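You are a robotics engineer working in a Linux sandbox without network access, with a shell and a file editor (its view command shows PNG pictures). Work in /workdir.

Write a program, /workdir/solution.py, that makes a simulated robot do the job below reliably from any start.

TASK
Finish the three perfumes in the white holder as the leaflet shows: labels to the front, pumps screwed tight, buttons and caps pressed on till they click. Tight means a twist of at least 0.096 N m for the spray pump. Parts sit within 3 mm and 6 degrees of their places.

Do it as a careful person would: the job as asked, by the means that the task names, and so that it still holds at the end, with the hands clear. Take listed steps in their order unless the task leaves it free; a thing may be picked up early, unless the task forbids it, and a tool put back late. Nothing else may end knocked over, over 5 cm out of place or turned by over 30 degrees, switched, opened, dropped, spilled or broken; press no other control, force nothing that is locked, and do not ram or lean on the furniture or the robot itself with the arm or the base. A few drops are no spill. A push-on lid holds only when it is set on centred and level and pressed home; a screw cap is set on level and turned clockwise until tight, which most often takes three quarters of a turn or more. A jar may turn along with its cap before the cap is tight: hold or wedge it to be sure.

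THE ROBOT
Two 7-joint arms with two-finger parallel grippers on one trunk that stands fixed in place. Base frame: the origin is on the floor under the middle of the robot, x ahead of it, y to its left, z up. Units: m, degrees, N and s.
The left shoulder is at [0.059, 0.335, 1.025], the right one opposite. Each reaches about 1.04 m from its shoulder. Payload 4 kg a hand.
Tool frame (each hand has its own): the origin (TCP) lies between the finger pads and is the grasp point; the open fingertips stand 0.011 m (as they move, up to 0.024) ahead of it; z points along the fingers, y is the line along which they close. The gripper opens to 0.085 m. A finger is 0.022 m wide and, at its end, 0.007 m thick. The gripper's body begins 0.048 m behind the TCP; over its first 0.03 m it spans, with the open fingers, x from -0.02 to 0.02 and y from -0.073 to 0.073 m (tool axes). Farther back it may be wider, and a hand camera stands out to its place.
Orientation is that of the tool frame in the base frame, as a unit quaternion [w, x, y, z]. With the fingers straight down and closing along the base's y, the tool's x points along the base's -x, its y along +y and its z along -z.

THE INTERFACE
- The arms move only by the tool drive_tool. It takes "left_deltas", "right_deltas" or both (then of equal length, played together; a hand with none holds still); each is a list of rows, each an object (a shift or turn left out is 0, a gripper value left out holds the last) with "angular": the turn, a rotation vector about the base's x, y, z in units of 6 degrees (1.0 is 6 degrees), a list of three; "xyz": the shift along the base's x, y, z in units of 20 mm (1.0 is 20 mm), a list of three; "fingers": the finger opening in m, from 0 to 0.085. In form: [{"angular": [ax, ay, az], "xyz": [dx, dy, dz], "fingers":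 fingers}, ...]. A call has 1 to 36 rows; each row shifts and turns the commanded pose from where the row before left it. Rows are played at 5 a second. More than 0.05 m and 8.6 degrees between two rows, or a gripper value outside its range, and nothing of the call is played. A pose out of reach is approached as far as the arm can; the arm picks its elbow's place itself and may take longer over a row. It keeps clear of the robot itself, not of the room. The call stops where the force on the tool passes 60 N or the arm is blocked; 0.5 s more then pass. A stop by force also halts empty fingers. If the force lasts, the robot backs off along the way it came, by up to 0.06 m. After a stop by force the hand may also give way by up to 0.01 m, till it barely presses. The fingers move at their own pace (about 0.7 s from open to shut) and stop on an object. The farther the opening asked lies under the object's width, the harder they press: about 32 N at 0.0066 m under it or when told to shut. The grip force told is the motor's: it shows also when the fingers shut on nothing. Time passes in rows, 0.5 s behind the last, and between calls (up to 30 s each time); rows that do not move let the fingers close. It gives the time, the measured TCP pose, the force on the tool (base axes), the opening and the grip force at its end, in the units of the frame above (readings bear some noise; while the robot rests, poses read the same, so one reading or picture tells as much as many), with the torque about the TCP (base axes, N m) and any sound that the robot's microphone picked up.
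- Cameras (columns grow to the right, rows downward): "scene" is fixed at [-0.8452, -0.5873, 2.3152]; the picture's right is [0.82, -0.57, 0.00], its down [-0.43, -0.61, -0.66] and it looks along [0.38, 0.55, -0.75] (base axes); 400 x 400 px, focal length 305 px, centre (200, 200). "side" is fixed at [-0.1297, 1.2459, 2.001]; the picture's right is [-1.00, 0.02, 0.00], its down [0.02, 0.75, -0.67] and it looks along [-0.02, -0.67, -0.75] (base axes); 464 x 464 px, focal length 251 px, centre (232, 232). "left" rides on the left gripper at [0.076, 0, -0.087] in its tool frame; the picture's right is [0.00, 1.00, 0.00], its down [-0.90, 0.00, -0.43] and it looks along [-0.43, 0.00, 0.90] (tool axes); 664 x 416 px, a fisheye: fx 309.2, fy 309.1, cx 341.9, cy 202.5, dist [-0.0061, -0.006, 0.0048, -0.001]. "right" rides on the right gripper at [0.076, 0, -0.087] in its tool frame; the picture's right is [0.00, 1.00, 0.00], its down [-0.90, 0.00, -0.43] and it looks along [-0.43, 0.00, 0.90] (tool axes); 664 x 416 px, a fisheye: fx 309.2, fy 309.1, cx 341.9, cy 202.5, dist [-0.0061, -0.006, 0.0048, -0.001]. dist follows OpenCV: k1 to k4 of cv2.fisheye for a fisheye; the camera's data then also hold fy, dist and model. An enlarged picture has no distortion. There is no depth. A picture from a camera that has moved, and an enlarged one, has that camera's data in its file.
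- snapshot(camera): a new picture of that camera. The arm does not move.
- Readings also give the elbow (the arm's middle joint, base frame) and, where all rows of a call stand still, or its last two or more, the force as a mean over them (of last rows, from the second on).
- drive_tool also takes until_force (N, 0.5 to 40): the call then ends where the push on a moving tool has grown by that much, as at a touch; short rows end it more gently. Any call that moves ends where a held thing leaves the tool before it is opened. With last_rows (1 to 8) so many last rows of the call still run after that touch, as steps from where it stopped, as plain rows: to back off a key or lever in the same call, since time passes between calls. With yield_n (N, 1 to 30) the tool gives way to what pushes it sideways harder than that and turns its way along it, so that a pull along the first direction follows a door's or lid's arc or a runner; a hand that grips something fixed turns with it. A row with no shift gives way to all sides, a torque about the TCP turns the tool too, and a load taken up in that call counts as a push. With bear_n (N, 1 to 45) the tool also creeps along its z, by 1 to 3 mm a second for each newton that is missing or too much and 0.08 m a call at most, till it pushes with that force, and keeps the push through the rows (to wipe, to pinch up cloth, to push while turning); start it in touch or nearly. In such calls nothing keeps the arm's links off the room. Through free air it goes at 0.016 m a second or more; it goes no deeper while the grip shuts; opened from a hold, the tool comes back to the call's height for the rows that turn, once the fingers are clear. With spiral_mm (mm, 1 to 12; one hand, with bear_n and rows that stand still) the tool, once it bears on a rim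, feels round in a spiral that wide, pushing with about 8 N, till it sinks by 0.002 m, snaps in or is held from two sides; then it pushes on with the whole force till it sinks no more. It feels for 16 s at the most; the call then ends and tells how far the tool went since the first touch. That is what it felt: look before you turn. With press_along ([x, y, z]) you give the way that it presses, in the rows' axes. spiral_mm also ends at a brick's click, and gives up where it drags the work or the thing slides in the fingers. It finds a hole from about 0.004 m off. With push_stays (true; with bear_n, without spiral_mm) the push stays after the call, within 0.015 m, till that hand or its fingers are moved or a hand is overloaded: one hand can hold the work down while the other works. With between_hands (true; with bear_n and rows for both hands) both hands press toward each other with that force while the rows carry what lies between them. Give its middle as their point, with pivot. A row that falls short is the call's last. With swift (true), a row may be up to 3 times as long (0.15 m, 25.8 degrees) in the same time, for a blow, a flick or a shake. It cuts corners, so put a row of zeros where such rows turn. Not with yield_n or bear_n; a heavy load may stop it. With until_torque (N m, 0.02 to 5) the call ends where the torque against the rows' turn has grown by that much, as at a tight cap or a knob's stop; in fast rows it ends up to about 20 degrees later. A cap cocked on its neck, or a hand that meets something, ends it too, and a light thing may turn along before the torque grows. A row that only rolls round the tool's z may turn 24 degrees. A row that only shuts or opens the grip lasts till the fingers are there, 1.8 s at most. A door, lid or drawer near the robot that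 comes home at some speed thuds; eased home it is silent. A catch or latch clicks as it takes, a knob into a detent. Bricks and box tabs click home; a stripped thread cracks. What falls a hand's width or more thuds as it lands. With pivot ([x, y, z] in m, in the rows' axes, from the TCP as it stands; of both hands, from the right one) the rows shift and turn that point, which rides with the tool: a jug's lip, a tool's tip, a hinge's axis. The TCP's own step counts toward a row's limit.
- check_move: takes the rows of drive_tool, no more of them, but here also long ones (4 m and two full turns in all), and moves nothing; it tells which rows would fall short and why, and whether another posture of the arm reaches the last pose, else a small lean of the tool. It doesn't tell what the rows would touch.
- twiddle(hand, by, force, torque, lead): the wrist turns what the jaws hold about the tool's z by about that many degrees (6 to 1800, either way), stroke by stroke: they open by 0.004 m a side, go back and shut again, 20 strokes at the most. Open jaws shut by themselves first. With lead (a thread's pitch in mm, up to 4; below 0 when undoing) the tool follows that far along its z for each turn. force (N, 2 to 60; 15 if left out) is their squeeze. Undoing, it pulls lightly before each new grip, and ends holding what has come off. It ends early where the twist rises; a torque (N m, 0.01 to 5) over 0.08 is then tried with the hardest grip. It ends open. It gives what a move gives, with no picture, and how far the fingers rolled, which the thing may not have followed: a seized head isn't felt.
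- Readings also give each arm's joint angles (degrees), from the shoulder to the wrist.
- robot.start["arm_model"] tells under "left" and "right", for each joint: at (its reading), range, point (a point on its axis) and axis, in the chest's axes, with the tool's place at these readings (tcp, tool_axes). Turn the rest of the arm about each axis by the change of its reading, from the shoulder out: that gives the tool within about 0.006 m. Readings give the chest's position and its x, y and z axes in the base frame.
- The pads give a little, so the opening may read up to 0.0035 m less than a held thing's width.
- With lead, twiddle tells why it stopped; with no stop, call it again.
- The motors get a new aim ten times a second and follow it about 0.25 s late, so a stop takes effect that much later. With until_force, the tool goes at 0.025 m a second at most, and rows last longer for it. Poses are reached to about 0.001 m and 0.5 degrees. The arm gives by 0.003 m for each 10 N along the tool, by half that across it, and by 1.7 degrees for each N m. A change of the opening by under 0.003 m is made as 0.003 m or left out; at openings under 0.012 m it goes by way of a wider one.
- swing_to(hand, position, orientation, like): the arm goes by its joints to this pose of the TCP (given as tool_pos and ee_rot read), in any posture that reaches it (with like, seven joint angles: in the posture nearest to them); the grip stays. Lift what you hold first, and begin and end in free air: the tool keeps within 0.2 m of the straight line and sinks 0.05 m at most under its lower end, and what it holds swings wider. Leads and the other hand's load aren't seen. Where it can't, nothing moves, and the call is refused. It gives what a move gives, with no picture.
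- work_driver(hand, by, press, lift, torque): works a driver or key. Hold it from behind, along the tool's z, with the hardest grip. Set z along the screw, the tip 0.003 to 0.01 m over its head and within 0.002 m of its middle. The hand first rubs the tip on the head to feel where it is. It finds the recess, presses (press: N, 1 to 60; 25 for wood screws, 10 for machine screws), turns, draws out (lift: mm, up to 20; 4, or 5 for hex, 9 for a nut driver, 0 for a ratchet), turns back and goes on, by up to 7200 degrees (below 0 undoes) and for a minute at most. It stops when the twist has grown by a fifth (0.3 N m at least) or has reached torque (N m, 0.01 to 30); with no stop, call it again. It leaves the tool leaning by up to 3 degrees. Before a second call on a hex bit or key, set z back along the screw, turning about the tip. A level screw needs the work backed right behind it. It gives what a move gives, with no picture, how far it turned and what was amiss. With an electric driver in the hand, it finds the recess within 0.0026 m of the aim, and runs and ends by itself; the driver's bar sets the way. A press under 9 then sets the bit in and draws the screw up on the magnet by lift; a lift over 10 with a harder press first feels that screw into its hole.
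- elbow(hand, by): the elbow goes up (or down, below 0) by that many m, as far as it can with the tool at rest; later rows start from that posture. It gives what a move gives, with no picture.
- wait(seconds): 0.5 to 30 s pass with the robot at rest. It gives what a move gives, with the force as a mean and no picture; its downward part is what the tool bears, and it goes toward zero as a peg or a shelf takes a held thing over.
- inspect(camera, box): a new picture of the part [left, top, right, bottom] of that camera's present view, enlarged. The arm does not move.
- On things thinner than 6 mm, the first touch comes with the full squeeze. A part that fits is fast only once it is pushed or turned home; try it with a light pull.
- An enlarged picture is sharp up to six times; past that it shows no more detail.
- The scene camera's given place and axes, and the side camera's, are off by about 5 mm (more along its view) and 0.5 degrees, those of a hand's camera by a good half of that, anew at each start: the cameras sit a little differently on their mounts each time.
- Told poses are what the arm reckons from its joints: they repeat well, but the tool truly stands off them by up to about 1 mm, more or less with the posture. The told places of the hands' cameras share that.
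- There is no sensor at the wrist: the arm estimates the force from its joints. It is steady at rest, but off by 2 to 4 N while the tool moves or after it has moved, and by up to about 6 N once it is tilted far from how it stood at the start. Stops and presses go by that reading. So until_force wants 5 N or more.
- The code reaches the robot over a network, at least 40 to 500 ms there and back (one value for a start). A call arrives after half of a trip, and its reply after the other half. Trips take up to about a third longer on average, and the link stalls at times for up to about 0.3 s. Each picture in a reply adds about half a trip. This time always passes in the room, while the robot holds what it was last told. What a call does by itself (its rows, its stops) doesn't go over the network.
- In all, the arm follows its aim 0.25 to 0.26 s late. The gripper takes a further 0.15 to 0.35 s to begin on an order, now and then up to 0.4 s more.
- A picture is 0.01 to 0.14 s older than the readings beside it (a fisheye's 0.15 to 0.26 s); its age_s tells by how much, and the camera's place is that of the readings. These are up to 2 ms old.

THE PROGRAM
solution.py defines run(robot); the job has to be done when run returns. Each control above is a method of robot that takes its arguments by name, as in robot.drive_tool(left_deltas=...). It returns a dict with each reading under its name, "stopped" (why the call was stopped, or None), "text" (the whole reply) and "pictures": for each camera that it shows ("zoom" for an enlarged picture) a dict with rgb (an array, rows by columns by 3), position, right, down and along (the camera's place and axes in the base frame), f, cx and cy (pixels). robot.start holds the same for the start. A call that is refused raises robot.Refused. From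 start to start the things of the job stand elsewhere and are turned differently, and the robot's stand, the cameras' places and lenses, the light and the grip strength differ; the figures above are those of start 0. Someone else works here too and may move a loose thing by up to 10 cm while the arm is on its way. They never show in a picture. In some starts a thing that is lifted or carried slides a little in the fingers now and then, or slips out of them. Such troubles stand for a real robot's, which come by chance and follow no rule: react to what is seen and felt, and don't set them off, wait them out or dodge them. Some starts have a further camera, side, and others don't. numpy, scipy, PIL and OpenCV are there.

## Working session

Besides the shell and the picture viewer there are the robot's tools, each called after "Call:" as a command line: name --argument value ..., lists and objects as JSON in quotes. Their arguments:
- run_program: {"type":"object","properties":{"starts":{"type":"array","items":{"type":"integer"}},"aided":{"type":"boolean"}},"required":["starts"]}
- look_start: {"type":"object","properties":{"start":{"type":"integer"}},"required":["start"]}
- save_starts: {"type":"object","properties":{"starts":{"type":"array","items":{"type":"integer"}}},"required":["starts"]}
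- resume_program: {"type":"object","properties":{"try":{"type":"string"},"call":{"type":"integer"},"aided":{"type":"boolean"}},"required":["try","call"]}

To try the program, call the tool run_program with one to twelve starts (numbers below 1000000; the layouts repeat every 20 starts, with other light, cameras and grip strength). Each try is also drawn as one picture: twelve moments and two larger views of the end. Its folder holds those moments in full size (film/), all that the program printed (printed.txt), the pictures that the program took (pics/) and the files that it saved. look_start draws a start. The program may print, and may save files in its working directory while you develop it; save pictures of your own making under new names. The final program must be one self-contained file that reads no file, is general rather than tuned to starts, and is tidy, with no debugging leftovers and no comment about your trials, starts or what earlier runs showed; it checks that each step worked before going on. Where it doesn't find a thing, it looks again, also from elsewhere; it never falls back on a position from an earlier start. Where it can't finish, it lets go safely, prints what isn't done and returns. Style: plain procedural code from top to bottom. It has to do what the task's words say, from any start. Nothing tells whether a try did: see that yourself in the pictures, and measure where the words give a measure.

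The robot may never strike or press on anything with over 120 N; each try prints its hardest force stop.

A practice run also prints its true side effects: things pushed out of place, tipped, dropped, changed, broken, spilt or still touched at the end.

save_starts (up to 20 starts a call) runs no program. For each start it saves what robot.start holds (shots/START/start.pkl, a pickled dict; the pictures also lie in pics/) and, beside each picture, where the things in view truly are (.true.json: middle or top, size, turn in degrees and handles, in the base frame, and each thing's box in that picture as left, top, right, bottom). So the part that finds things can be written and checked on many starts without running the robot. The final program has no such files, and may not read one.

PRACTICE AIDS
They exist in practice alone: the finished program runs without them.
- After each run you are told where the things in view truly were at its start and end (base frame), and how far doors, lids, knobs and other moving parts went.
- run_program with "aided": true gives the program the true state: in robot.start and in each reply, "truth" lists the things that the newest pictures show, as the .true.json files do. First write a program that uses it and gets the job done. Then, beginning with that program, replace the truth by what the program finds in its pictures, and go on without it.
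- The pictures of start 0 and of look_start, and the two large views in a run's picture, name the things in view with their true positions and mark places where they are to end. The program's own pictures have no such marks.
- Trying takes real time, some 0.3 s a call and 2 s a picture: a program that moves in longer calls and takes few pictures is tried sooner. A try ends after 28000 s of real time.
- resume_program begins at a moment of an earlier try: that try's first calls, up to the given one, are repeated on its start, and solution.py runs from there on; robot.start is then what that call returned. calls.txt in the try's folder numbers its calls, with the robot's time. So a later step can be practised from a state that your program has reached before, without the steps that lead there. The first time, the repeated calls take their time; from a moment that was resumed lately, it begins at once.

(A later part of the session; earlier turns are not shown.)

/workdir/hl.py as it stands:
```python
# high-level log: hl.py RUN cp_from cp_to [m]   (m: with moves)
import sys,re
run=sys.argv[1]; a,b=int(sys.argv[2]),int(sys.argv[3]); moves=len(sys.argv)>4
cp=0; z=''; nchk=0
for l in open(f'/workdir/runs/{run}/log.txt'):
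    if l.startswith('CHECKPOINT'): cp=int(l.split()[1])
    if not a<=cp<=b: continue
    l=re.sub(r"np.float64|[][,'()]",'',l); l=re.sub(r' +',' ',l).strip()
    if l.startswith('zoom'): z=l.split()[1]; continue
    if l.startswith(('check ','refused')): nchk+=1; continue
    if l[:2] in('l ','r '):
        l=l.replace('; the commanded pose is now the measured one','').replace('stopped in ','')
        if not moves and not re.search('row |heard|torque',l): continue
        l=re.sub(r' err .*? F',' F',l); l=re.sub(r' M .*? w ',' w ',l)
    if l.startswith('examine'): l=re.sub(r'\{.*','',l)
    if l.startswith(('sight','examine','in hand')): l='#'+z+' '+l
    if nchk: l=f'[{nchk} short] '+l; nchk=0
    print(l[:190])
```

Call:
run_program --starts '[48,52,56,57,58,59,60,61,62,63,65,67]'

```text
start 48: the program ran to its end; ended at 1110 s after 612 calls; force stops 0; side effects: none; picture: runs/030_start48/film.png
truly, at the start (base frame, m): square bottle middle [0.634, 0.322, 0.78], turned 36.0 degrees; square bottle middle [0.763, 0.147, 0.78], turned 118.0 degrees; square bottle middle [0.697, 0.439, 0.78], turned -97.0 degrees; spray pump middle [0.547, -0.272, 0.787], turned -96.0 degrees; spray button middle [0.562, 0.101, 0.746], turned 100.0 degrees; tall overcap middle [0.755, -0.204, 0.756], turned -127.0 degrees; spray pump middle [0.616, 0.05, 0.758], turned -63.0 degrees; spray button middle [0.543, 0.039, 0.746], turned -98.0 degrees; tall overcap middle [0.625, -0.03, 0.756], turned -28.0 degrees; spray pump middle [0.553, -0.214, 0.787], turned -96.0 degrees; spray button middle [0.596, 0.197, 0.746], turned 39.0 degrees; tall overcap middle [0.51, 0.09, 0.756], turned -120.0 degrees; pump rest middle [0.553, -0.214, 0.77], turned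 -96.0 degrees; pressure gauge middle [0.605, 0.615, 0.766], turned -90.0 degrees; gauge rest middle [0.605, 0.615, 0.748], turned -90.0 degrees
truly, at the end (base frame, m): square bottle middle [0.685, 0.21, 0.788], turned -89.0 degrees; square bottle middle [0.685, 0.13, 0.788], turned -89.0 degrees; square bottle middle [0.685, 0.05, 0.788], turned -90.0 degrees; spray pump middle [0.685, 0.21, 0.802], turned -59.0 degrees; spray button middle [0.685, 0.21, 0.845], turned 133.0 degrees; tall overcap middle [0.685, 0.21, 0.84], turned -174.0 degrees; spray pump middle [0.685, 0.13, 0.802], turned 157.0 degrees; spray button middle [0.685, 0.13, 0.845], turned 169.0 degrees; tall overcap middle [0.685, 0.13, 0.84], turned -179.0 degrees; spray pump middle [0.685, 0.05, 0.802], turned -75.0 degrees; spray button middle [0.685, 0.05, 0.845], turned 165.0 degrees; tall overcap middle [0.685, 0.05, 0.84], turned -150.0 degrees; pressure gauge middle [0.605, 0.615, 0.766], turned -90.0 degrees; gauge rest middle [0.605, 0.615, 0.748], turned -90.0 degrees; inlet frame middle [0.565, 0.75, 0.746], turned -90.0 degrees; pump rest middle [0.553, -0.214, 0.77], turned -96.0 degrees
pink button: it is no longer there

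start 52: the program ran to its end; ended at 1123 s after 579 calls; force stops 0; side effects: none; picture: runs/030_start52/film.png
truly, at the start (base frame, m): square bottle middle [0.671, 0.406, 0.78], turned -78.0 degrees; square bottle middle [0.748, 0.176, 0.78], turned -113.0 degrees; square bottle middle [0.582, 0.532, 0.78], turned -104.0 degrees; spray pump middle [0.619, -0.285, 0.757], turned -63.0 degrees; spray button middle [0.544, 0.117, 0.746], turned 13.0 degrees; tall overcap middle [0.511, -0.109, 0.756], turned 54.0 degrees; spray pump middle [0.582, -0.083, 0.787], turned -87.0 degrees; spray button middle [0.573, 0.066, 0.746], turned -171.0 degrees; tall overcap middle [0.51, -0.224, 0.756], turned -104.0 degrees; spray pump middle [0.586, -0.141, 0.787], turned -87.0 degrees; spray button middle [0.589, 0.254, 0.746], turned 86.0 degrees; tall overcap middle [0.701, -0.16, 0.756], turned -24.0 degrees; pump rest middle [0.586, -0.141, 0.77], turned -87.0 degrees
truly, at the end (base frame, m): square bottle middle [0.685, 0.21, 0.788], turned -89.0 degrees; square bottle middle [0.685, 0.13, 0.788], turned -89.0 degrees; square bottle middle [0.685, 0.05, 0.788], turned -89.0 degrees; spray pump middle [0.685, 0.21, 0.803], turned -160.0 degrees; spray button middle [0.685, 0.21, 0.846], turned 163.0 degrees; tall overcap middle [0.685, 0.21, 0.84], turned 137.0 degrees; spray pump middle [0.685, 0.13, 0.802], turned -59.0 degrees; spray button middle [0.685, 0.13, 0.845], turned 165.0 degrees; tall overcap middle [0.685, 0.13, 0.84], turned -166.0 degrees; spray pump middle [0.685, 0.05, 0.802], turned -73.0 degrees; spray button middle [0.685, 0.05, 0.845], turned 164.0 degrees; tall overcap middle [0.685, 0.05, 0.84], turned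 -151.0 degrees; pressure gauge middle [0.605, 0.615, 0.766], turned -90.0 degrees; gauge rest middle [0.605, 0.615, 0.748], turned -90.0 degrees; inlet frame middle [0.565, 0.75, 0.746], turned -90.0 degrees; inlet frame middle [0.655, 0.75, 0.746], turned -90.0 degrees

start 56: the program ran to its end; ended at 1256 s after 616 calls; force stops 0; side effects: none; picture: runs/030_start56/film.png
truly, at the start (base frame, m): square bottle middle [0.689, 0.338, 0.78], turned 112.0 degrees; square bottle middle [0.558, 0.149, 0.78], turned 8.0 degrees; square bottle middle [0.594, 0.332, 0.78], turned -75.0 degrees; spray pump middle [0.558, -0.369, 0.787], turned -93.0 degrees; spray button middle [0.533, -0.044, 0.746], turned -22.0 degrees; tall overcap middle [0.744, -0.122, 0.756], turned 56.0 degrees; spray pump middle [0.589, -0.154, 0.758], turned 134.0 degrees; spray button middle [0.571, 0.018, 0.746], turned 3.0 degrees; tall overcap middle [0.746, -0.23, 0.756], turned 22.0 degrees; spray pump middle [0.564, -0.253, 0.787], turned -107.0 degrees; spray button middle [0.566, 0.055, 0.746], turned 5.0 degrees; tall overcap middle [0.662, -0.182, 0.756], turned -179.0 degrees; pump rest middle [0.562, -0.311, 0.77], turned -93.0 degrees
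truly, at the end (base frame, m): square bottle middle [0.685, 0.11, 0.788], turned -89.0 degrees; square bottle middle [0.685, 0.03, 0.788], turned -89.0 degrees; square bottle middle [0.685, -0.05, 0.788], turned -89.0 degrees; spray pump middle [0.685, 0.11, 0.802], turned -69.0 degrees; spray button middle [0.685, 0.11, 0.845], turned 164.0 degrees; tall overcap middle [0.685, 0.11, 0.84], turned 180.0 degrees; spray pump middle [0.685, 0.03, 0.802], turned 172.0 degrees; spray button middle [0.685, 0.03, 0.845], turned -174.0 degrees; tall overcap middle [0.685, 0.03, 0.84], turned 178.0 degrees; spray pump middle [0.685, -0.05, 0.802], turned -87.0 degrees; spray button middle [0.685, -0.05, 0.845], turned 163.0 degrees; tall overcap middle [0.685, -0.05, 0.84], turned -149.0 degrees; pressure gauge middle [0.605, 0.515, 0.766], turned -90.0 degrees; gauge rest middle [0.605, 0.515, 0.748], turned -90.0 degrees; inlet frame middle [0.565, 0.65, 0.746], turned -90.0 degrees; pump rest middle [0.562, -0.311, 0.77], turned -93.0 degrees
pink pump: a move was stopped: stopped in row 4 (right hand): the held thing left the tool; the commanded pose is now the measured one

start 57: the program ran to its end; ended at 1128 s after 639 calls; force stops 0; side effects: none; picture: runs/030_start57/film.png
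truly, at the start (base frame, m): square bottle middle [0.589, 0.257, 0.78], turned 8.0 degrees; square bottle middle [0.76, 0.285, 0.78], turned 136.0 degrees; square bottle middle [0.547, 0.428, 0.78], turned -108.0 degrees; spray pump middle [0.688, -0.26, 0.787], turned -66.0 degrees; spray button middle [0.572, 0.208, 0.746], turned 14.0 degrees; tall overcap middle [0.811, -0.172, 0.756], turned -124.0 degrees; spray pump middle [0.542, -0.035, 0.758], turned 123.0 degrees; spray button middle [0.545, 0.135, 0.746], turned 63.0 degrees; tall overcap middle [0.518, -0.194, 0.756], turned 85.0 degrees; spray pump middle [0.665, -0.207, 0.787], turned -66.0 degrees; spray button middle [0.614, 0.198, 0.746], turned 108.0 degrees; tall overcap middle [0.641, -0.072, 0.756], turned 172.0 degrees; pump rest middle [0.665, -0.207, 0.77], turned -66.0 degrees
truly, at the end (base frame, m): square bottle middle [0.685, 0.21, 0.788], turned -89.0 degrees; square bottle middle [0.685, 0.13, 0.788], turned -88.0 degrees; square bottle middle [0.684, 0.049, 0.788], turned -90.0 degrees; spray pump middle [0.685, 0.21, 0.802], turned -28.0 degrees; spray button middle [0.685, 0.21, 0.845], turned 162.0 degrees; tall overcap middle [0.685, 0.21, 0.84], turned 168.0 degrees; spray pump middle [0.685, 0.13, 0.803], turned 171.0 degrees; spray button middle [0.685, 0.13, 0.846], turned 167.0 degrees; tall overcap middle [0.685, 0.13, 0.84], turned -165.0 degrees; spray pump middle [0.684, 0.049, 0.802], turned -45.0 degrees; spray button middle [0.684, 0.049, 0.845], turned 143.0 degrees; tall overcap middle [0.684, 0.049, 0.84], turned -112.0 degrees; pressure gauge middle [0.605, 0.615, 0.766], turned -90.0 degrees; gauge rest middle [0.605, 0.615, 0.748], turned -90.0 degrees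; inlet frame middle [0.565, 0.75, 0.746], turned -90.0 degrees; inlet frame middle [0.655, 0.75, 0.746], turned -90.0 degrees

start 58: the program ran to its end; ended at 1104 s after 633 calls; force stops 0; side effects: none; picture: runs/030_start58/film.png
truly, at the start (base frame, m): square bottle middle [0.599, 0.169, 0.78], turned 139.0 degrees; square bottle middle [0.652, 0.321, 0.78], turned -143.0 degrees; square bottle middle [0.606, 0.432, 0.78], turned -90.0 degrees; spray pump middle [0.562, -0.26, 0.787], turned -84.0 degrees; spray button middle [0.561, 0.103, 0.746], turned -10.0 degrees; tall overcap middle [0.672, -0.159, 0.756], turned -50.0 degrees; spray pump middle [0.596, -0.006, 0.758], turned 159.0 degrees; spray button middle [0.517, 0.095, 0.746], turned 40.0 degrees; tall overcap middle [0.768, 0.049, 0.756], turned 68.0 degrees; spray pump middle [0.555, -0.202, 0.787], turned -84.0 degrees; spray button middle [0.544, 0.24, 0.746], turned 107.0 degrees; tall overcap middle [0.809, 0.171, 0.756], turned -174.0 degrees; pump rest middle [0.555, -0.202, 0.77], turned -84.0 degrees
truly, at the end (base frame, m): square bottle middle [0.684, 0.209, 0.788], turned -90.0 degrees; square bottle middle [0.685, 0.13, 0.788], turned -89.0 degrees; square bottle middle [0.684, 0.05, 0.788], turned -90.0 degrees; spray pump middle [0.684, 0.209, 0.802], turned -45.0 degrees; spray button middle [0.684, 0.209, 0.845], turned 163.0 degrees; tall overcap middle [0.684, 0.209, 0.84], turned -165.0 degrees; spray pump middle [0.685, 0.13, 0.802], turned 133.0 degrees; spray button middle [0.685, 0.13, 0.845], turned 162.0 degrees; tall overcap middle [0.685, 0.13, 0.84], turned -133.0 degrees; spray pump middle [0.684, 0.05, 0.803], turned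 -54.0 degrees; spray button middle [0.684, 0.05, 0.846], turned 164.0 degrees; tall overcap middle [0.684, 0.05, 0.84], turned 175.0 degrees; pressure gauge middle [0.605, 0.615, 0.766], turned -90.0 degrees; gauge rest middle [0.605, 0.615, 0.748], turned -90.0 degrees; inlet frame middle [0.565, 0.75, 0.746], turned -90.0 degrees; inlet frame middle [0.655, 0.75, 0.746], turned -90.0 degrees
green cap: it is no longer there

start 59: the program ran to its end; ended at 1344 s after 666 calls; force stops 0; side effects: none; picture: runs/030_start59/film.png
truly, at the start (base frame, m): square bottle middle [0.716, 0.403, 0.78], turned -17.0 degrees; square bottle middle [0.576, 0.239, 0.78], turned -53.0 degrees; square bottle middle [0.625, 0.41, 0.78], turned -66.0 degrees; spray pump middle [0.608, -0.242, 0.787], turned -82.0 degrees; spray button middle [0.604, 0.066, 0.746], turned 131.0 degrees; tall overcap middle [0.764, 0.085, 0.756], turned -78.0 degrees; spray pump middle [0.583, -0.061, 0.757], turned 81.0 degrees; spray button middle [0.528, 0.022, 0.746], turned -64.0 degrees; tall overcap middle [0.702, -0.176, 0.756], turned -69.0 degrees; spray pump middle [0.599, -0.184, 0.787], turned -82.0 degrees; spray button middle [0.555, 0.17, 0.746], turned 21.0 degrees; tall overcap middle [0.608, 0.013, 0.756], turned 118.0 degrees; pump rest middle [0.599, -0.184, 0.77], turned -82.0 degrees; pressure gauge middle [0.605, 0.515, 0.766], turned -90.0 degrees; gauge rest middle [0.605, 0.515, 0.748], turned -90.0 degrees
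truly, at the end (base frame, m): square bottle middle [0.685, 0.11, 0.788], turned -89.0 degrees; square bottle middle [0.685, 0.03, 0.788], turned -90.0 degrees; square bottle middle [0.685, -0.05, 0.788], turned -89.0 degrees; spray pump middle [0.685, 0.11, 0.802], turned -58.0 degrees; spray button middle [0.685, 0.11, 0.845], turned -144.0 degrees; tall overcap middle [0.685, 0.11, 0.84], turned -145.0 degrees; spray pump middle [0.685, 0.03, 0.802], turned 103.0 degrees; spray button middle [0.685, 0.03, 0.845], turned -152.0 degrees; tall overcap middle [0.685, 0.03, 0.84], turned -165.0 degrees; spray pump middle [0.685, -0.05, 0.802], turned -74.0 degrees; spray button middle [0.685, -0.05, 0.845], turned 166.0 degrees; tall overcap middle [0.685, -0.05, 0.84], turned -170.0 degrees; pressure gauge middle [0.605, 0.515, 0.766], turned -90.0 degrees; gauge rest middle [0.605, 0.515, 0.748], turned -90.0 degrees; inlet frame middle [0.565, 0.65, 0.746], turned -90.0 degrees; inlet frame middle [0.655, 0.65, 0.746], turned -90.0 degrees
green button: it is no longer there

start 60: the program ran to its end; ended at 983 s after 566 calls; force stops 0; side effects: none; picture: runs/030_start60/film.png
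truly, at the start (base frame, m): square bottle middle [0.781, 0.209, 0.78], turned -178.0 degrees; square bottle middle [0.613, 0.537, 0.78], turned -172.0 degrees; square bottle middle [0.611, 0.6, 0.78], turned 16.0 degrees; spray pump middle [0.539, -0.155, 0.787], turned -94.0 degrees; spray button middle [0.545, 0.279, 0.748], turned -57.0 degrees; tall overcap middle [0.668, -0.116, 0.756], turned 134.0 degrees; spray pump middle [0.579, 0.067, 0.757], turned -81.0 degrees; spray button middle [0.569, 0.166, 0.748], turned -61.0 degrees; tall overcap middle [0.683, 0.026, 0.756], turned 174.0 degrees; spray pump middle [0.543, -0.097, 0.787], turned -94.0 degrees; spray button middle [0.616, 0.24, 0.746], turned 130.0 degrees; tall overcap middle [0.745, -0.093, 0.756], turned -113.0 degrees; pump rest middle [0.543, -0.097, 0.77], turned -94.0 degrees
truly, at the end (base frame, m): square bottle middle [0.685, 0.31, 0.788], turned -89.0 degrees; square bottle middle [0.685, 0.23, 0.788], turned -89.0 degrees; square bottle middle [0.685, 0.15, 0.788], turned -89.0 degrees; spray pump middle [0.685, 0.31, 0.802], turned -44.0 degrees; spray button middle [0.685, 0.31, 0.845], turned -58.0 degrees; tall overcap middle [0.685, 0.31, 0.84], turned -164.0 degrees; spray pump middle [0.685, 0.23, 0.802], turned -165.0 degrees; spray button middle [0.685, 0.23, 0.845], turned -36.0 degrees; tall overcap middle [0.685, 0.23, 0.84], turned 173.0 degrees; spray pump middle [0.685, 0.15, 0.802], turned -59.0 degrees; spray button middle [0.685, 0.15, 0.845], turned 165.0 degrees; tall overcap middle [0.685, 0.15, 0.84], turned -159.0 degrees; pressure gauge middle [0.605, 0.715, 0.766], turned -90.0 degrees; gauge rest middle [0.605, 0.715, 0.748], turned -90.0 degrees

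start 61: the program ran to its end; ended at 1221 s after 658 calls; force stops 0; side effects: none; picture: runs/030_start61/film.png
truly, at the start (base frame, m): square bottle middle [0.594, 0.376, 0.78], turned 89.0 degrees; square bottle middle [0.656, 0.229, 0.78], turned -69.0 degrees; square bottle middle [0.665, 0.315, 0.78], turned 93.0 degrees; spray pump middle [0.586, -0.343, 0.787], turned -104.0 degrees; spray button middle [0.636, -0.116, 0.746], turned -5.0 degrees; tall overcap middle [0.754, -0.147, 0.756], turned -142.0 degrees; spray pump middle [0.636, -0.166, 0.758], turned -43.0 degrees; spray button middle [0.57, -0.09, 0.746], turned 136.0 degrees; tall overcap middle [0.515, -0.326, 0.756], turned 110.0 degrees; spray pump middle [0.599, -0.287, 0.787], turned -104.0 degrees; spray button middle [0.577, 0.127, 0.748], turned -68.0 degrees; tall overcap middle [0.768, 0.1, 0.756], turned -11.0 degrees; pump rest middle [0.599, -0.287, 0.77], turned -104.0 degrees
truly, at the end (base frame, m): square bottle middle [0.685, 0.109, 0.788], turned -89.0 degrees; square bottle middle [0.685, 0.03, 0.788], turned -89.0 degrees; square bottle middle [0.685, -0.05, 0.788], turned -89.0 degrees; spray pump middle [0.685, 0.109, 0.803], turned -70.0 degrees; spray button middle [0.685, 0.109, 0.846], turned 156.0 degrees; tall overcap middle [0.685, 0.109, 0.84], turned -173.0 degrees; spray pump middle [0.685, 0.03, 0.802], turned -168.0 degrees; spray button middle [0.685, 0.03, 0.845], turned -167.0 degrees; tall overcap middle [0.685, 0.03, 0.84], turned 83.0 degrees; spray pump middle [0.685, -0.05, 0.802], turned -74.0 degrees; spray button middle [0.685, -0.05, 0.845], turned -84.0 degrees; tall overcap middle [0.685, -0.05, 0.84],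 turned 155.0 degrees; pressure gauge middle [0.605, 0.515, 0.766], turned -90.0 degrees; gauge rest middle [0.605, 0.515, 0.748], turned -90.0 degrees; inlet frame middle [0.565, 0.65, 0.746], turned -90.0 degrees; inlet frame middle [0.655, 0.65, 0.746], turned -90.0 degrees

start 62: the program ran to its end; ended at 1078 s after 620 calls; force stops 0; side effects: none; picture: runs/030_start62/film.png
truly, at the start (base frame, m): square bottle middle [0.749, -0.01, 0.78], turned -27.0 degrees; square bottle middle [0.767, 0.229, 0.78], turned -146.0 degrees; square bottle middle [0.625, 0.101, 0.78], turned 157.0 degrees; spray pump middle [0.556, -0.468, 0.787], turned -85.0 degrees; spray button middle [0.619, -0.065, 0.748], turned -61.0 degrees; tall overcap middle [0.723, -0.274, 0.756], turned -152.0 degrees; spray pump middle [0.547, -0.211, 0.757], turned -130.0 degrees; spray button middle [0.531, -0.128, 0.746], turned -128.0 degrees; tall overcap middle [0.722, -0.403, 0.756], turned -61.0 degrees; spray pump middle [0.582, -0.279, 0.758], turned -59.0 degrees; spray button middle [0.566, -0.015, 0.748], turned -66.0 degrees; tall overcap middle [0.809, -0.119, 0.756], turned 58.0 degrees; pump rest middle [0.55, -0.411, 0.77], turned -85.0 degrees; pressure gauge middle [0.605, 0.415, 0.766], turned -90.0 degrees
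truly, at the end (base frame, m): square bottle middle [0.685, 0.01, 0.788], turned -88.0 degrees; square bottle middle [0.685, -0.07, 0.788], turned -89.0 degrees; square bottle middle [0.685, -0.15, 0.788], turned -89.0 degrees; spray pump middle [0.685, 0.01, 0.802], turned -44.0 degrees; spray button middle [0.685, 0.01, 0.845], turned -75.0 degrees; tall overcap middle [0.685, 0.01, 0.84], turned -179.0 degrees; spray pump middle [0.685, -0.07, 0.802], turned -165.0 degrees; spray button middle [0.685, -0.07, 0.845], turned 143.0 degrees; tall overcap middle [0.685, -0.07, 0.84], turned 179.0 degrees; spray pump middle [0.685, -0.15, 0.802], turned -153.0 degrees; spray button middle [0.685, -0.15, 0.845], turned -82.0 degrees; tall overcap middle [0.685, -0.15, 0.84], turned -166.0 degrees; pump rest middle [0.55, -0.411, 0.77], turned -85.0 degrees; inlet frame middle [0.565, 0.55, 0.746], turned -90.0 degrees; pressure gauge middle [0.605, 0.415, 0.766], turned -90.0 degrees; gauge rest middle [0.605, 0.415, 0.748], turned -90.0 degrees

start 63: the program ran to its end; ended at 1099 s after 610 calls; force stops 0; side effects: none; picture: runs/030_start63/film.png
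truly, at the start (base frame, m): square bottle middle [0.696, 0.337, 0.78], turned 88.0 degrees; square bottle middle [0.546, 0.304, 0.78], turned -63.0 degrees; square bottle middle [0.617, 0.282, 0.78], turned 119.0 degrees; spray pump middle [0.597, -0.247, 0.787], turned -112.0 degrees; spray button middle [0.592, 0.129, 0.748], turned -84.0 degrees; tall overcap middle [0.731, -0.198, 0.756], turned 82.0 degrees; spray pump middle [0.58, -0.068, 0.757], turned -69.0 degrees; spray button middle [0.664, -0.061, 0.746], turned -61.0 degrees; tall overcap middle [0.519, -0.276, 0.756], turned 146.0 degrees; spray pump middle [0.618, -0.193, 0.787], turned -112.0 degrees; spray button middle [0.558, 0.192, 0.746], turned 80.0 degrees; tall overcap middle [0.603, 0.012, 0.756], turned -169.0 degrees; pump rest middle [0.618, -0.193, 0.77], turned -112.0 degrees
truly, at the end (base frame, m): square bottle middle [0.685, 0.21, 0.788], turned -89.0 degrees; square bottle middle [0.685, 0.13, 0.788], turned -89.0 degrees; square bottle middle [0.685, 0.05, 0.788], turned -89.0 degrees; spray pump middle [0.685, 0.21, 0.802], turned -73.0 degrees; spray button middle [0.685, 0.21, 0.845], turned -69.0 degrees; tall overcap middle [0.685, 0.21, 0.84], turned 180.0 degrees; spray pump middle [0.685, 0.13, 0.802], turned -164.0 degrees; spray button middle [0.685, 0.13, 0.845], turned -173.0 degrees; tall overcap middle [0.685, 0.13, 0.84], turned 176.0 degrees; spray pump middle [0.685, 0.05, 0.802], turned -105.0 degrees; spray button middle [0.685, 0.05, 0.845], turned 163.0 degrees; tall overcap middle [0.685, 0.05, 0.84], turned 173.0 degrees; pressure gauge middle [0.605, 0.615, 0.766], turned -90.0 degrees; gauge rest middle [0.605, 0.615, 0.748], turned -90.0 degrees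; inlet frame middle [0.565, 0.75, 0.746], turned -90.0 degrees; inlet frame middle [0.655, 0.75, 0.746], turned -90.0 degrees
green pump: the fingers did not close on it

start 65: the program ran to its end; ended at 1398 s after 706 calls; force stops 0; side effects: none; picture: runs/030_start65/film.png
truly, at the start (base frame, m): square bottle middle [0.854, 0.312, 0.78], turned 103.0 degrees; square bottle middle [0.66, 0.291, 0.78], turned -148.0 degrees; square bottle middle [0.524, 0.247, 0.78], turned 124.0 degrees; spray pump middle [0.609, -0.321, 0.757], turned -135.0 degrees; spray button middle [0.61, 0.197, 0.748], turned -68.0 degrees; tall overcap middle [0.711, -0.19, 0.756], turned -121.0 degrees; spray pump middle [0.56, -0.097, 0.758], turned -153.0 degrees; spray button middle [0.594, 0.061, 0.748], turned -58.0 degrees; tall overcap middle [0.635, -0.167, 0.756], turned -109.0 degrees; spray pump middle [0.568, -0.194, 0.787], turned -87.0 degrees; spray button middle [0.536, 0.057, 0.746], turned 71.0 degrees; tall overcap middle [0.546, -0.036, 0.756], turned -163.0 degrees; pump rest middle [0.568, -0.194, 0.77], turned -87.0 degrees; leaflet middle [0.856, -0.019, 0.873], turned -90.0 degrees
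truly, at the end (base frame, m): square bottle middle [0.685, 0.16, 0.788], turned -88.0 degrees; square bottle middle [0.685, 0.08, 0.788], turned -89.0 degrees; square bottle middle [0.685, 0.0, 0.788], turned -89.0 degrees; spray pump middle [0.685, 0.16, 0.802], turned 168.0 degrees; spray button middle [0.685, 0.16, 0.845], turned -84.0 degrees; tall overcap middle [0.685, 0.16, 0.84], turned -124.0 degrees; spray pump middle [0.685, 0.08, 0.802], turned 167.0 degrees; spray button middle [0.685, 0.08, 0.845], turned -60.0 degrees; tall overcap middle [0.685, 0.08, 0.84], turned -172.0 degrees; spray pump middle [0.685, 0.0, 0.802], turned -74.0 degrees; spray button middle [0.685, 0.0, 0.845], turned -151.0 degrees; tall overcap middle [0.685, 0.0, 0.84], turned 164.0 degrees; pressure gauge middle [0.605, 0.565, 0.766], turned -90.0 degrees; gauge rest middle [0.605, 0.565, 0.748], turned -90.0 degrees; inlet frame middle [0.565, 0.7, 0.746], turned -90.0 degrees; inlet frame middle [0.655, 0.7, 0.746], turned -90.0 degrees

start 67: the program ran to its end; ended at 941 s after 535 calls; force stops 0; side effects: none; picture: runs/030_start67/film.png
truly, at the start (base frame, m): square bottle middle [0.779, 0.298, 0.78], turned 178.0 degrees; square bottle middle [0.718, 0.228, 0.78], turned -17.0 degrees; square bottle middle [0.544, 0.146, 0.78], turned -79.0 degrees; spray pump middle [0.658, -0.327, 0.787], turned -87.0 degrees; spray button middle [0.544, 0.091, 0.746], turned 179.0 degrees; tall overcap middle [0.604, -0.104, 0.756], turned 113.0 degrees; spray pump middle [0.554, -0.217, 0.758], turned 170.0 degrees; spray button middle [0.52, 0.049, 0.746], turned 52.0 degrees; tall overcap middle [0.757, -0.339, 0.756], turned 127.0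 degrees; spray pump middle [0.654, -0.269, 0.787], turned -87.0 degrees; spray button middle [0.586, 0.024, 0.746], turned -27.0 degrees; tall overcap middle [0.744, -0.19, 0.756], turned 37.0 degrees; pump rest middle [0.654, -0.269, 0.77], turned -87.0 degrees
truly, at the end (base frame, m): square bottle middle [0.685, 0.11, 0.788], turned -90.0 degrees; square bottle middle [0.684, 0.03, 0.788], turned -90.0 degrees; square bottle middle [0.685, -0.051, 0.788], turned -89.0 degrees; spray pump middle [0.685, 0.11, 0.802], turned -59.0 degrees; spray button middle [0.685, 0.11, 0.845], turned -164.0 degrees; tall overcap middle [0.685, 0.11, 0.84], turned -179.0 degrees; spray pump middle [0.684, 0.03, 0.802], turned 168.0 degrees; spray button middle [0.684, 0.03, 0.845], turned 165.0 degrees; tall overcap middle [0.684, 0.03, 0.84], turned 173.0 degrees; spray pump middle [0.685, -0.051, 0.802], turned -59.0 degrees; spray button middle [0.685, -0.051, 0.845], turned 166.0 degrees; tall overcap middle [0.685, -0.051, 0.84], turned -150.0 degrees; pressure gauge middle [0.605, 0.515, 0.766], turned -90.0 degrees; gauge rest middle [0.605, 0.515, 0.748], turned -90.0 degrees; inlet frame middle [0.565, 0.65, 0.746], turned -90.0 degrees; inlet frame middle [0.655, 0.65, 0.746], turned -90.0 degrees
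```

View /workdir/runs/030_start65/film.png

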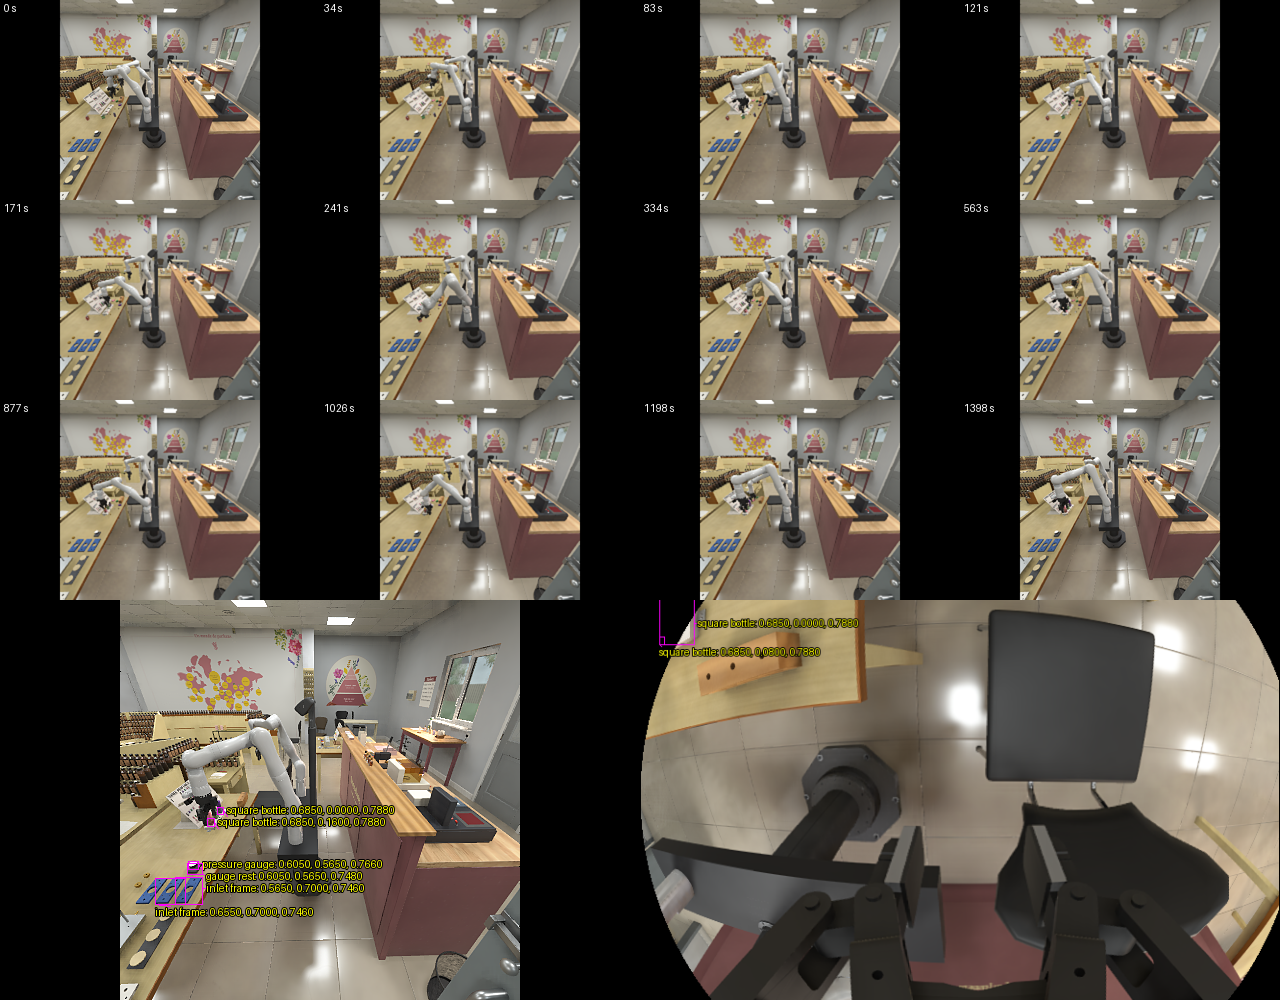

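```bash
cd /workdir && python hl.py 030_start60 8 8 m | cut -c1-170 | tail -48; echo; python hl.py 030_start60 5 5 | cut -c1-170
```

```text
l 696.5 0.6866 0.2304 0.8748 -6.5 -0.4 -0.3 F -1.0 2.4 -0.8 w 0.0128 J 6 53 -6 54 4 73 -4 ;
l 697.4 0.6871 0.2302 0.8805 -6.5 -0.4 -0.3 F 0.2 0.9 -1.1 w 0.0128 J 6 53 -6 53 4 74 -4 ;
l 698.3 0.6868 0.2302 0.88 -6.5 -0.4 -0.3 F -0.3 1.4 -0.8 w 0.0128 J 6 53 -6 53 4 73 -4 ;
l 699.1 0.6811 0.2303 0.8803 -6.7 0.3 0.1 F -0.4 2.3 -0.6 w 0.0128 J 6 51 -5 56 4 71 -5 ;
l 700.0 0.681 0.2303 0.8797 -6.7 0.2 0.1 F 0.0 1.9 0.1 w 0.0128 J 6 51 -5 56 4 71 -5 ;
l 701.4 0.681 0.2303 0.8798 -6.7 0.2 0.1 F 0.0 1.9 0.1 w 0.0128 J 6 51 -5 56 4 71 -5 ;
#67 in hand green button -0.0 0.0 -0.3 0.0 0.1 -0.0 0.75 first 0.75 41 31 30 39 41 41 36 32 30 26 22 20
#68 sight green pump 0.6853 0.2301 0.8159 -0.2 0.1 -0.2 0.7809 176
l 703.5 0.6856 0.2304 0.8796 -6.7 -0.2 0.1 F -1.0 0.3 -1.1 w 0.0128 J 6 52 -5 54 4 73 -5 ;
l 704.3 0.6854 0.2298 0.8763 -6.5 -0.4 -0.4 F -0.7 1.7 -0.4 w 0.0128 J 6 53 -5 54 4 73 -4 ;
l 705.2 0.6859 0.2309 0.8721 -6.7 -0.4 0.2 F -1.6 0.7 -2.1 w 0.0128 J 6 53 -5 54 4 72 -5 ;
miss 0.3 0.8 8.3
l 708.5 0.6864 0.2302 0.8678 -6.5 0.1 0.1 F -1.8 1.1 -1.3 w 0.0128 J 6 53 -5 55 4 71 -5 ; row 13 left hand: the force on the tool changed by as much as was asked; the com
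insert button 0.8 0.1 4.0
l 710.0 0.6858 0.2305 0.8741 -6.5 0.1 0.1 F -0.3 0.9 -1.4 w 0.0128 J 6 52 -5 55 4 72 -5 ;
l 711.3 0.6857 0.2305 0.8737 -6.5 0.1 0.1 F -0.3 0.9 -1.3 w 0.0128 J 6 52 -5 55 4 72 -5 ;
l 712.2 0.6854 0.2305 0.8798 -6.5 0.1 0.1 F -1.2 0.9 0.4 w 0.0128 J 6 52 -5 54 4 72 -5 ;
l 713.1 0.6857 0.2305 0.88 -6.5 0.1 0.1 F -0.8 1.2 0.5 w 0.0128 J 6 52 -5 54 4 72 -5 ;
l 714.0 0.6807 0.2305 0.879 -6.7 -0.6 -0.3 F -0.9 2.3 -1.0 w 0.0128 J 6 52 -5 55 4 73 -4 ;
l 714.9 0.681 0.2303 0.8797 -6.7 -0.4 -0.3 F -0.7 0.8 -1.7 w 0.0128 J 6 52 -5 55 4 72 -4 ;
l 716.3 0.6809 0.2304 0.8796 -6.7 -0.4 -0.3 F -0.7 0.9 -1.7 w 0.0128 J 6 52 -5 55 4 72 -4 ;
#69 in hand green button -0.0 0.0 -0.3 0.0 0.0 -0.0 0.76 first 0.76 42 29 31 40 42 42 38 24 30 26 24 16
#70 sight green pump 0.6855 0.2298 0.8158 0.2 -0.3 -0.2 0.7879 180
l 718.5 0.687 0.2295 0.8802 -6.5 -0.4 0.2 F -1.7 0.3 -0.1 w 0.0128 J 6 53 -5 53 4 74 -5 ;
l 719.5 0.6869 0.23 0.8758 -7.0 -0.1 -0.2 F -0.6 1.7 -2.5 w 0.0128 J 6 53 -5 54 4 72 -4 ;
l 720.4 0.6872 0.2302 0.8714 -6.5 -0.2 -0.1 F -0.2 1.1 -0.8 w 0.0128 J 6 53 -5 54 4 72 -4 ;
miss 0.3 0.5 7.8
l 723.5 0.6876 0.2303 0.8684 -6.5 -0.2 -0.1 F 0.1 1.1 0.9 w 0.0128 J 6 53 -5 54 4 72 -4 ; row 12 left hand: the force on the tool changed by as much as was asked; the com
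insert button 0.7 0.6 4.8
l 725.0 0.6866 0.2294 0.8744 -6.5 -0.1 0.5 F -1.6 0.9 -1.3 w 0.0128 J 7 53 -5 54 4 72 -5 ;
l 726.3 0.6865 0.2295 0.8739 -6.5 -0.3 0.4 F -1.5 0.8 -1.4 w 0.0128 J 7 53 -5 54 4 72 -5 ;
l 727.2 0.6866 0.2297 0.8797 -6.5 -0.1 0.5 F -1.8 2.6 -0.7 w 0.0128 J 7 52 -5 54 4 73 -5 ;
l 728.1 0.6867 0.2298 0.8796 -6.5 -0.3 0.4 F -1.6 2.3 0.0 w 0.0128 J 7 52 -5 53 4 73 -5 ;
l 729.0 0.6807 0.2303 0.8807 -6.5 -0.2 -0.1 F -0.4 0.8 -1.1 w 0.0128 J 6 51 -5 55 4 72 -5 ;
l 729.8 0.6806 0.2301 0.88 -6.5 -0.2 -0.1 F -0.8 0.9 -1.0 w 0.0128 J 6 52 -5 55 4 72 -5 ;
l 731.2 0.6806 0.2301 0.8801 -6.5 -0.2 -0.1 F -0.9 0.9 -1.1 w 0.0128 J 6 52 -5 55 4 72 -5 ;
#71 in hand green button -0.0 -0.0 -0.2 0.0 -0.0 -0.0 0.76 first 0.76 42 30 31 38 42 42 39 32 31 27 24 21
#72 sight green pump 0.6854 0.2301 0.8158 -0.1 0.3 -0.2 0.7776 175
l 733.5 0.6843 0.2307 0.8792 -6.5 -0.2 -0.1 F -1.4 1.9 0.3 w 0.0128 J 6 52 -5 54 4 73 -4 ;
l 734.3 0.6838 0.2299 0.8759 -6.5 -0.2 -0.1 F -1.1 1.4 0.1 w 0.0128 J 6 52 -5 55 4 72 -4 ;
l 735.2 0.6847 0.2298 0.8712 -6.5 -0.2 -0.1 F 0.0 1.3 0.0 w 0.0128 J 6 53 -5 55 4 72 -4 ;
miss 0.5 -0.4 7.7
l 739.4 0.6856 0.2302 0.8636 -6.5 0.1 -0.1 F -1.3 2.2 0.5 w 0.0128 J 6 53 -5 56 4 70 -5 ; row 16 left hand: the force on the tool changed by as much as was asked; the com
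insert button 1.4 0.0 0.1 snap
l 740.6 0.6847 0.2302 0.8637 -6.5 -0.5 -0.0 F -1.8 0.9 -0.4 w 0.0236 J 6 53 -5 55 4 71 -5 ;
l 742.1 0.6838 0.23 0.9136 -7.0 -0.8 0.1 F 0.5 1.3 -2.7 w 0.0236 J 6 51 -5 50 4 79 -4 ;
l 743.5 0.6839 0.23 0.9135 -7.0 -0.9 0.1 F 0.2 1.3 -2.1 w 0.0236 J 6 51 -5 50 4 79 -4 ;
#73 sight green button 0.6851 0.2301 0.8378 -0.3 0.0 -0.2 0.7423 186

CHECKPOINT 5 green pump 322.6 cpu 34
#36 examine green pump 0.5903 0.0608 0.7548 0.81 -0.5303 -0.2504 0.5182 
plan green pump 2.3345 left True 0.0222 0.033 -33.0 -15.0 -0.0 -1.0 90.0 -0.0 -18.0 0.0 16.0 True
#37 sight green pump 0.5905 0.0607 0.7547 0.2 -0.1 -0.0 0.6243 135
#38 sight green pump 0.5904 0.0609 0.7546 -0.1 0.2 -0.1 0.6477 144
#39 sight green pump 0.5902 0.0612 0.7545 -0.3 0.3 -0.1 0.6743 155
#40 in hand green pump -0.1 -0.0 -0.1 0.7 0.8 0.8 0.63 first 0.59 90 18 19 41 47 95 84 61 30 33 19 18
#41 sight green bottle 0.6862 0.2295 0.7479 0.6 -1.5 -0.1 0.5941 50
miss 0.4 -0.0 68.6
insert pump -0.2 -0.4 4.2
#42 sight green pump 0.6858 0.2289 0.8195 -0.4 -0.6 -0.1 0.7558 160
#43 sight green pump 0.6853 0.2304 0.8197 -0.4 1.4 0.1 0.7108 151
#44 sight green pump 0.685 0.2304 0.8196 -0.3 0.0 -0.0 0.7656 161
l 452.6 0.6859 0.2289 0.8439 -128.2 -0.5 -0.7 F -0.5 2.4 -0.3 w 0.0328 J 0 57 -23 56 21 71 107 ; the twist at the wrist rose to the torque asked for {fingers rolled: 682.
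#45 sight green pump 0.6866 0.2307 0.815 0.4 1.2 -1.1 0.6898 143
```

```bash
cd /workdir && python hl.py 030_start63 5 5 m | cut -c1-170 | tail -22; echo;  python hl.py 030_start63 7 7 | cut -c1-170; echo; python hl.py 030_start57 3 3 | cut -c1-170; echo; python hl.py 030_start56 6 7 | cut -c1-170
```

```text
CHECKPOINT 5 green pump 340.6 cpu 34
l 342.3 0.6846 0.05 0.9234 -33.5 -0.4 0.2 F 0.4 -0.6 1.8 w 0.0323 J 24 62 0 25 0 92 9 ;
l 345.2 0.4144 -0.0046 0.9503 -30.2 39.9 -0.1 F -1.6 -0.2 1.9 w 0.0323 J 87 16 43 128 21 1 -40 ;
l 346.1 0.4146 -0.0045 0.9128 -30.2 39.9 -0.0 F 1.1 0.9 0.9 w 0.0323 J 85 22 42 131 20 -7 -41 ;
l 347.4 0.4144 -0.0043 0.9128 -30.2 39.8 -0.0 F 1.3 1.3 1.8 w 0.0323 J 84 22 42 131 20 -7 -41 ;
#36 examine green pump 0.5904 -0.0717 0.7548 0.901 -0.3542 -0.2504 0.4837 
plan green pump 3.5016 left False 0.0222 0.033 -21.0 5.0 -0.0 45.0 5.0 -0.0 -16.0 0.0 8.0 True
l 359.9 0.4138 -0.0043 1.0304 -30.2 39.8 -0.0 F -0.5 1.8 0.4 w 0.0323 J 95 5 47 120 24 19 -39 ;
l 364.2 0.5003 0.2686 1.0597 -0.1 0.1 0.1 F 1.0 -0.1 0.1 w 0.0323 J 13 18 7 81 -2 80 -5 ;
l 367.6 0.6016 -0.0761 0.9505 -21.5 5.5 -0.1 F 0.9 -0.1 -0.3 w 0.0323 J 37 52 0 41 1 80 -16 ;
l 368.9 0.6012 -0.0757 0.8194 -21.5 5.4 -0.0 F 0.3 1.7 1.8 w 0.0323 J 37 58 0 54 1 62 -16 ;
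l 370.3 0.6013 -0.0757 0.8199 -21.5 5.5 -0.1 F 0.2 1.3 2.2 w 0.0323 J 37 58 0 54 1 62 -16 ;
#37 sight green pump 0.5916 -0.0722 0.7548 1.1 -0.5 -0.0 0.5763 101
l 373.7 0.6019 -0.077 0.7803 -21.5 5.4 -0.0 F 0.0 1.2 0.4 w 0.0323 J 37 61 0 55 1 58 -16 ;
l 374.6 0.6024 -0.0762 0.7728 -21.5 5.4 -0.0 F -1.9 1.3 0.0 w 0.0323 J 37 61 0 55 1 57 -16 ;
l 375.4 0.6025 -0.0763 0.7683 -21.5 5.4 -0.0 F -1.2 1.1 1.5 w 0.0323 J 37 61 0 55 1 57 -16 ;
l 376.8 0.6026 -0.0764 0.7687 -21.5 5.5 -0.1 F -1.2 1.3 1.3 w 0.0323 J 37 61 0 55 1 57 -16 ;
#38 sight green pump 0.5917 -0.0721 0.7547 0.1 0.1 -0.1 0.5845 112
l 378.6 0.6025 -0.0764 0.7685 -21.5 5.5 -0.1 F -1.3 1.1 1.6 w 0.0284 J 37 61 0 55 1 57 -16 ;
l 379.8 0.6026 -0.0764 0.7686 -21.5 5.5 -0.1 F -1.3 1.2 1.5 w 0.0332 J 37 61 0 55 1 57 -16 ;
TROUBLE green pump the fingers did not close on it
l 381.3 0.6024 -0.0771 0.8195 -21.5 5.5 -0.1 F -0.8 0.8 1.0 w 0.0332 J 37 58 0 53 1 62 -16 ;

CHECKPOINT 7 green pump 508.5 cpu 52
#48 examine green pump 0.5918 -0.0721 0.7548 0.9007 -0.355 -0.2504 0.4906 
plan green pump 3.6418 left False 0.0222 0.033 -22.0 1.0 -0.0 45.0 1.0 -0.0 -16.0 0.0 10.0 True
#49 sight green pump 0.5913 -0.0723 0.7547 -0.5 -0.2 -0.0 0.5789 105
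#50 sight green pump 0.5915 -0.0724 0.7547 0.2 -0.0 -0.1 0.5535 105
#51 in hand green pump -2.2 -0.1 4.9 1.4 3.4 2.4 0.64 first 0.12 -52 -22 -26 -3 15 20 36 26 11 -20 -20 -24

CHECKPOINT 3 pink bottle 147.0 cpu 23
#21 examine pink bottle 0.5883 0.2561 0.74 0.0 0.0 1.0 0.7505 
plan pink bottle 0.0856 left True 0.03 0.041 8.0 -0.0 0.0 -90.0 -0.0 0.0 0.0 0.0 54.0 True
#22 sight pink bottle 0.5883 0.2565 0.74 -0.0 0.4 0.0 0.6863 148
#23 sight pink bottle 0.5882 0.2566 0.7402 -0.1 0.1 0.2 0.6569 136
#24 in hand pink bottle 0.1 0.1 -0.5 -0.1 0.1 0.0 0.69 first 0.69 141 9 14 56 138 143 132 10 -14 -37 -10 -16
#25 sight white holder 0.6848 0.1297 0.7635 -0.4 0.2 -1.5 0.8207 219
miss -0.2 -0.2 18.9
l 184.1 0.6855 0.2101 0.8078 -90.4 0.6 0.0 F -0.6 -1.4 -0.7 w 0.03 J 5 57 -12 58 10 64 74 ; row 5 left hand: the force on the tool changed by as much as was asked; the co
insert bottle -2.8 1.1 9.0
#26 in hand pink bottle 4.2 0.0 4.5 0.2 -0.3 0.0 0.72 first 0.39 34 -12 -18 -1 48 124 149 78 102 14 26 -7
#27 sight white holder 0.6851 0.1296 0.7634 0.3 -0.1 -1.6 0.8205 217
miss 0.5 -0.3 19.9
insert bottle 0.3 -0.4 2.2
#28 sight pink bottle 0.6858 0.2097 0.7481 0.6 0.1 0.1 0.6468 124

CHECKPOINT 6 pink pump 596.3 cpu 49
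#52 examine pink pump 0.5567 -0.3677 0.8001 0.0 0.0 1.0 0.7169 
plan pink pump 1.6125 right True 0.0222 0.033 -4.0 20.0 -0.0 31.0 20.0 0.0 -3.0 0.0 31.0 True
#53 sight pink pump 0.5581 -0.3691 0.8 1.4 -1.4 -0.1 0.7672 137
#54 sight pink pump 0.558 -0.3691 0.7999 -0.1 0.0 -0.1 0.7496 128
r 634.6 0.5546 -0.3693 0.902 -3.8 20.0 0.3 F -1.7 -1.2 -0.4 w 0.0185 J 1 23 8 111 -10 26 10 ; row 4 right hand: the held thing left the tool
TROUBLE pink pump a move was stopped: stopped in row 4 right hand: the held thing left the tool; the commanded pose is now the measured one
CHECKPOINT 7 pink pump 636.3 cpu 54
#61 examine pink pump 0.5599 -0.3688 0.8001 0.0 0.0 1.0 0.6912 
#62 examine pink pump 0.56 -0.3689 0.8001 0.0 0.0 1.0 0.6886 
plan pink pump 1.4125 right True 0.0222 0.033 -3.0 20.0 0.0 31.0 20.0 0.0 -3.0 0.0 31.0 True
#63 sight pink pump 0.5592 -0.3687 0.8 -0.8 0.3 -0.1 0.7727 138
#64 sight pink pump 0.5592 -0.3691 0.7999 -0.0 -0.4 -0.1 0.7748 132
#65 in hand pink pump -0.3 -0.1 0.8 -0.1 -1.7 0.1 0.77 first 0.77 115 22 51 55 66 115 110 70 37 44 37 57
#66 sight pink bottle 0.6853 0.1092 0.7481 1.0 0.1 0.3 0.5996 66
miss -0.7 0.1 68.3
insert pump 0.1 0.1 2.5
#67 sight pink pump 0.6854 0.1098 0.8184 0.2 0.6 -0.8 0.819 183
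#68 sight pink pump 0.6842 0.1103 0.8186 -1.3 0.5 -0.6 0.7892 179
#69 sight pink pump 0.684 0.1103 0.8188 -0.1 0.1 0.2 0.7815 167
l 833.9 0.684 0.1098 0.8418 -19.3 -0.8 0.1 F 0.2 1.1 0.2 w 0.0336 J 21 59 5 46 -4 75 2 ; the twist at the wrist rose to the torque asked for {fingers rolled: 711.0 stroke
#70 sight pink pump 0.6836 0.1099 0.8149 -1.7 0.6 -0.9 0.7841 178
```

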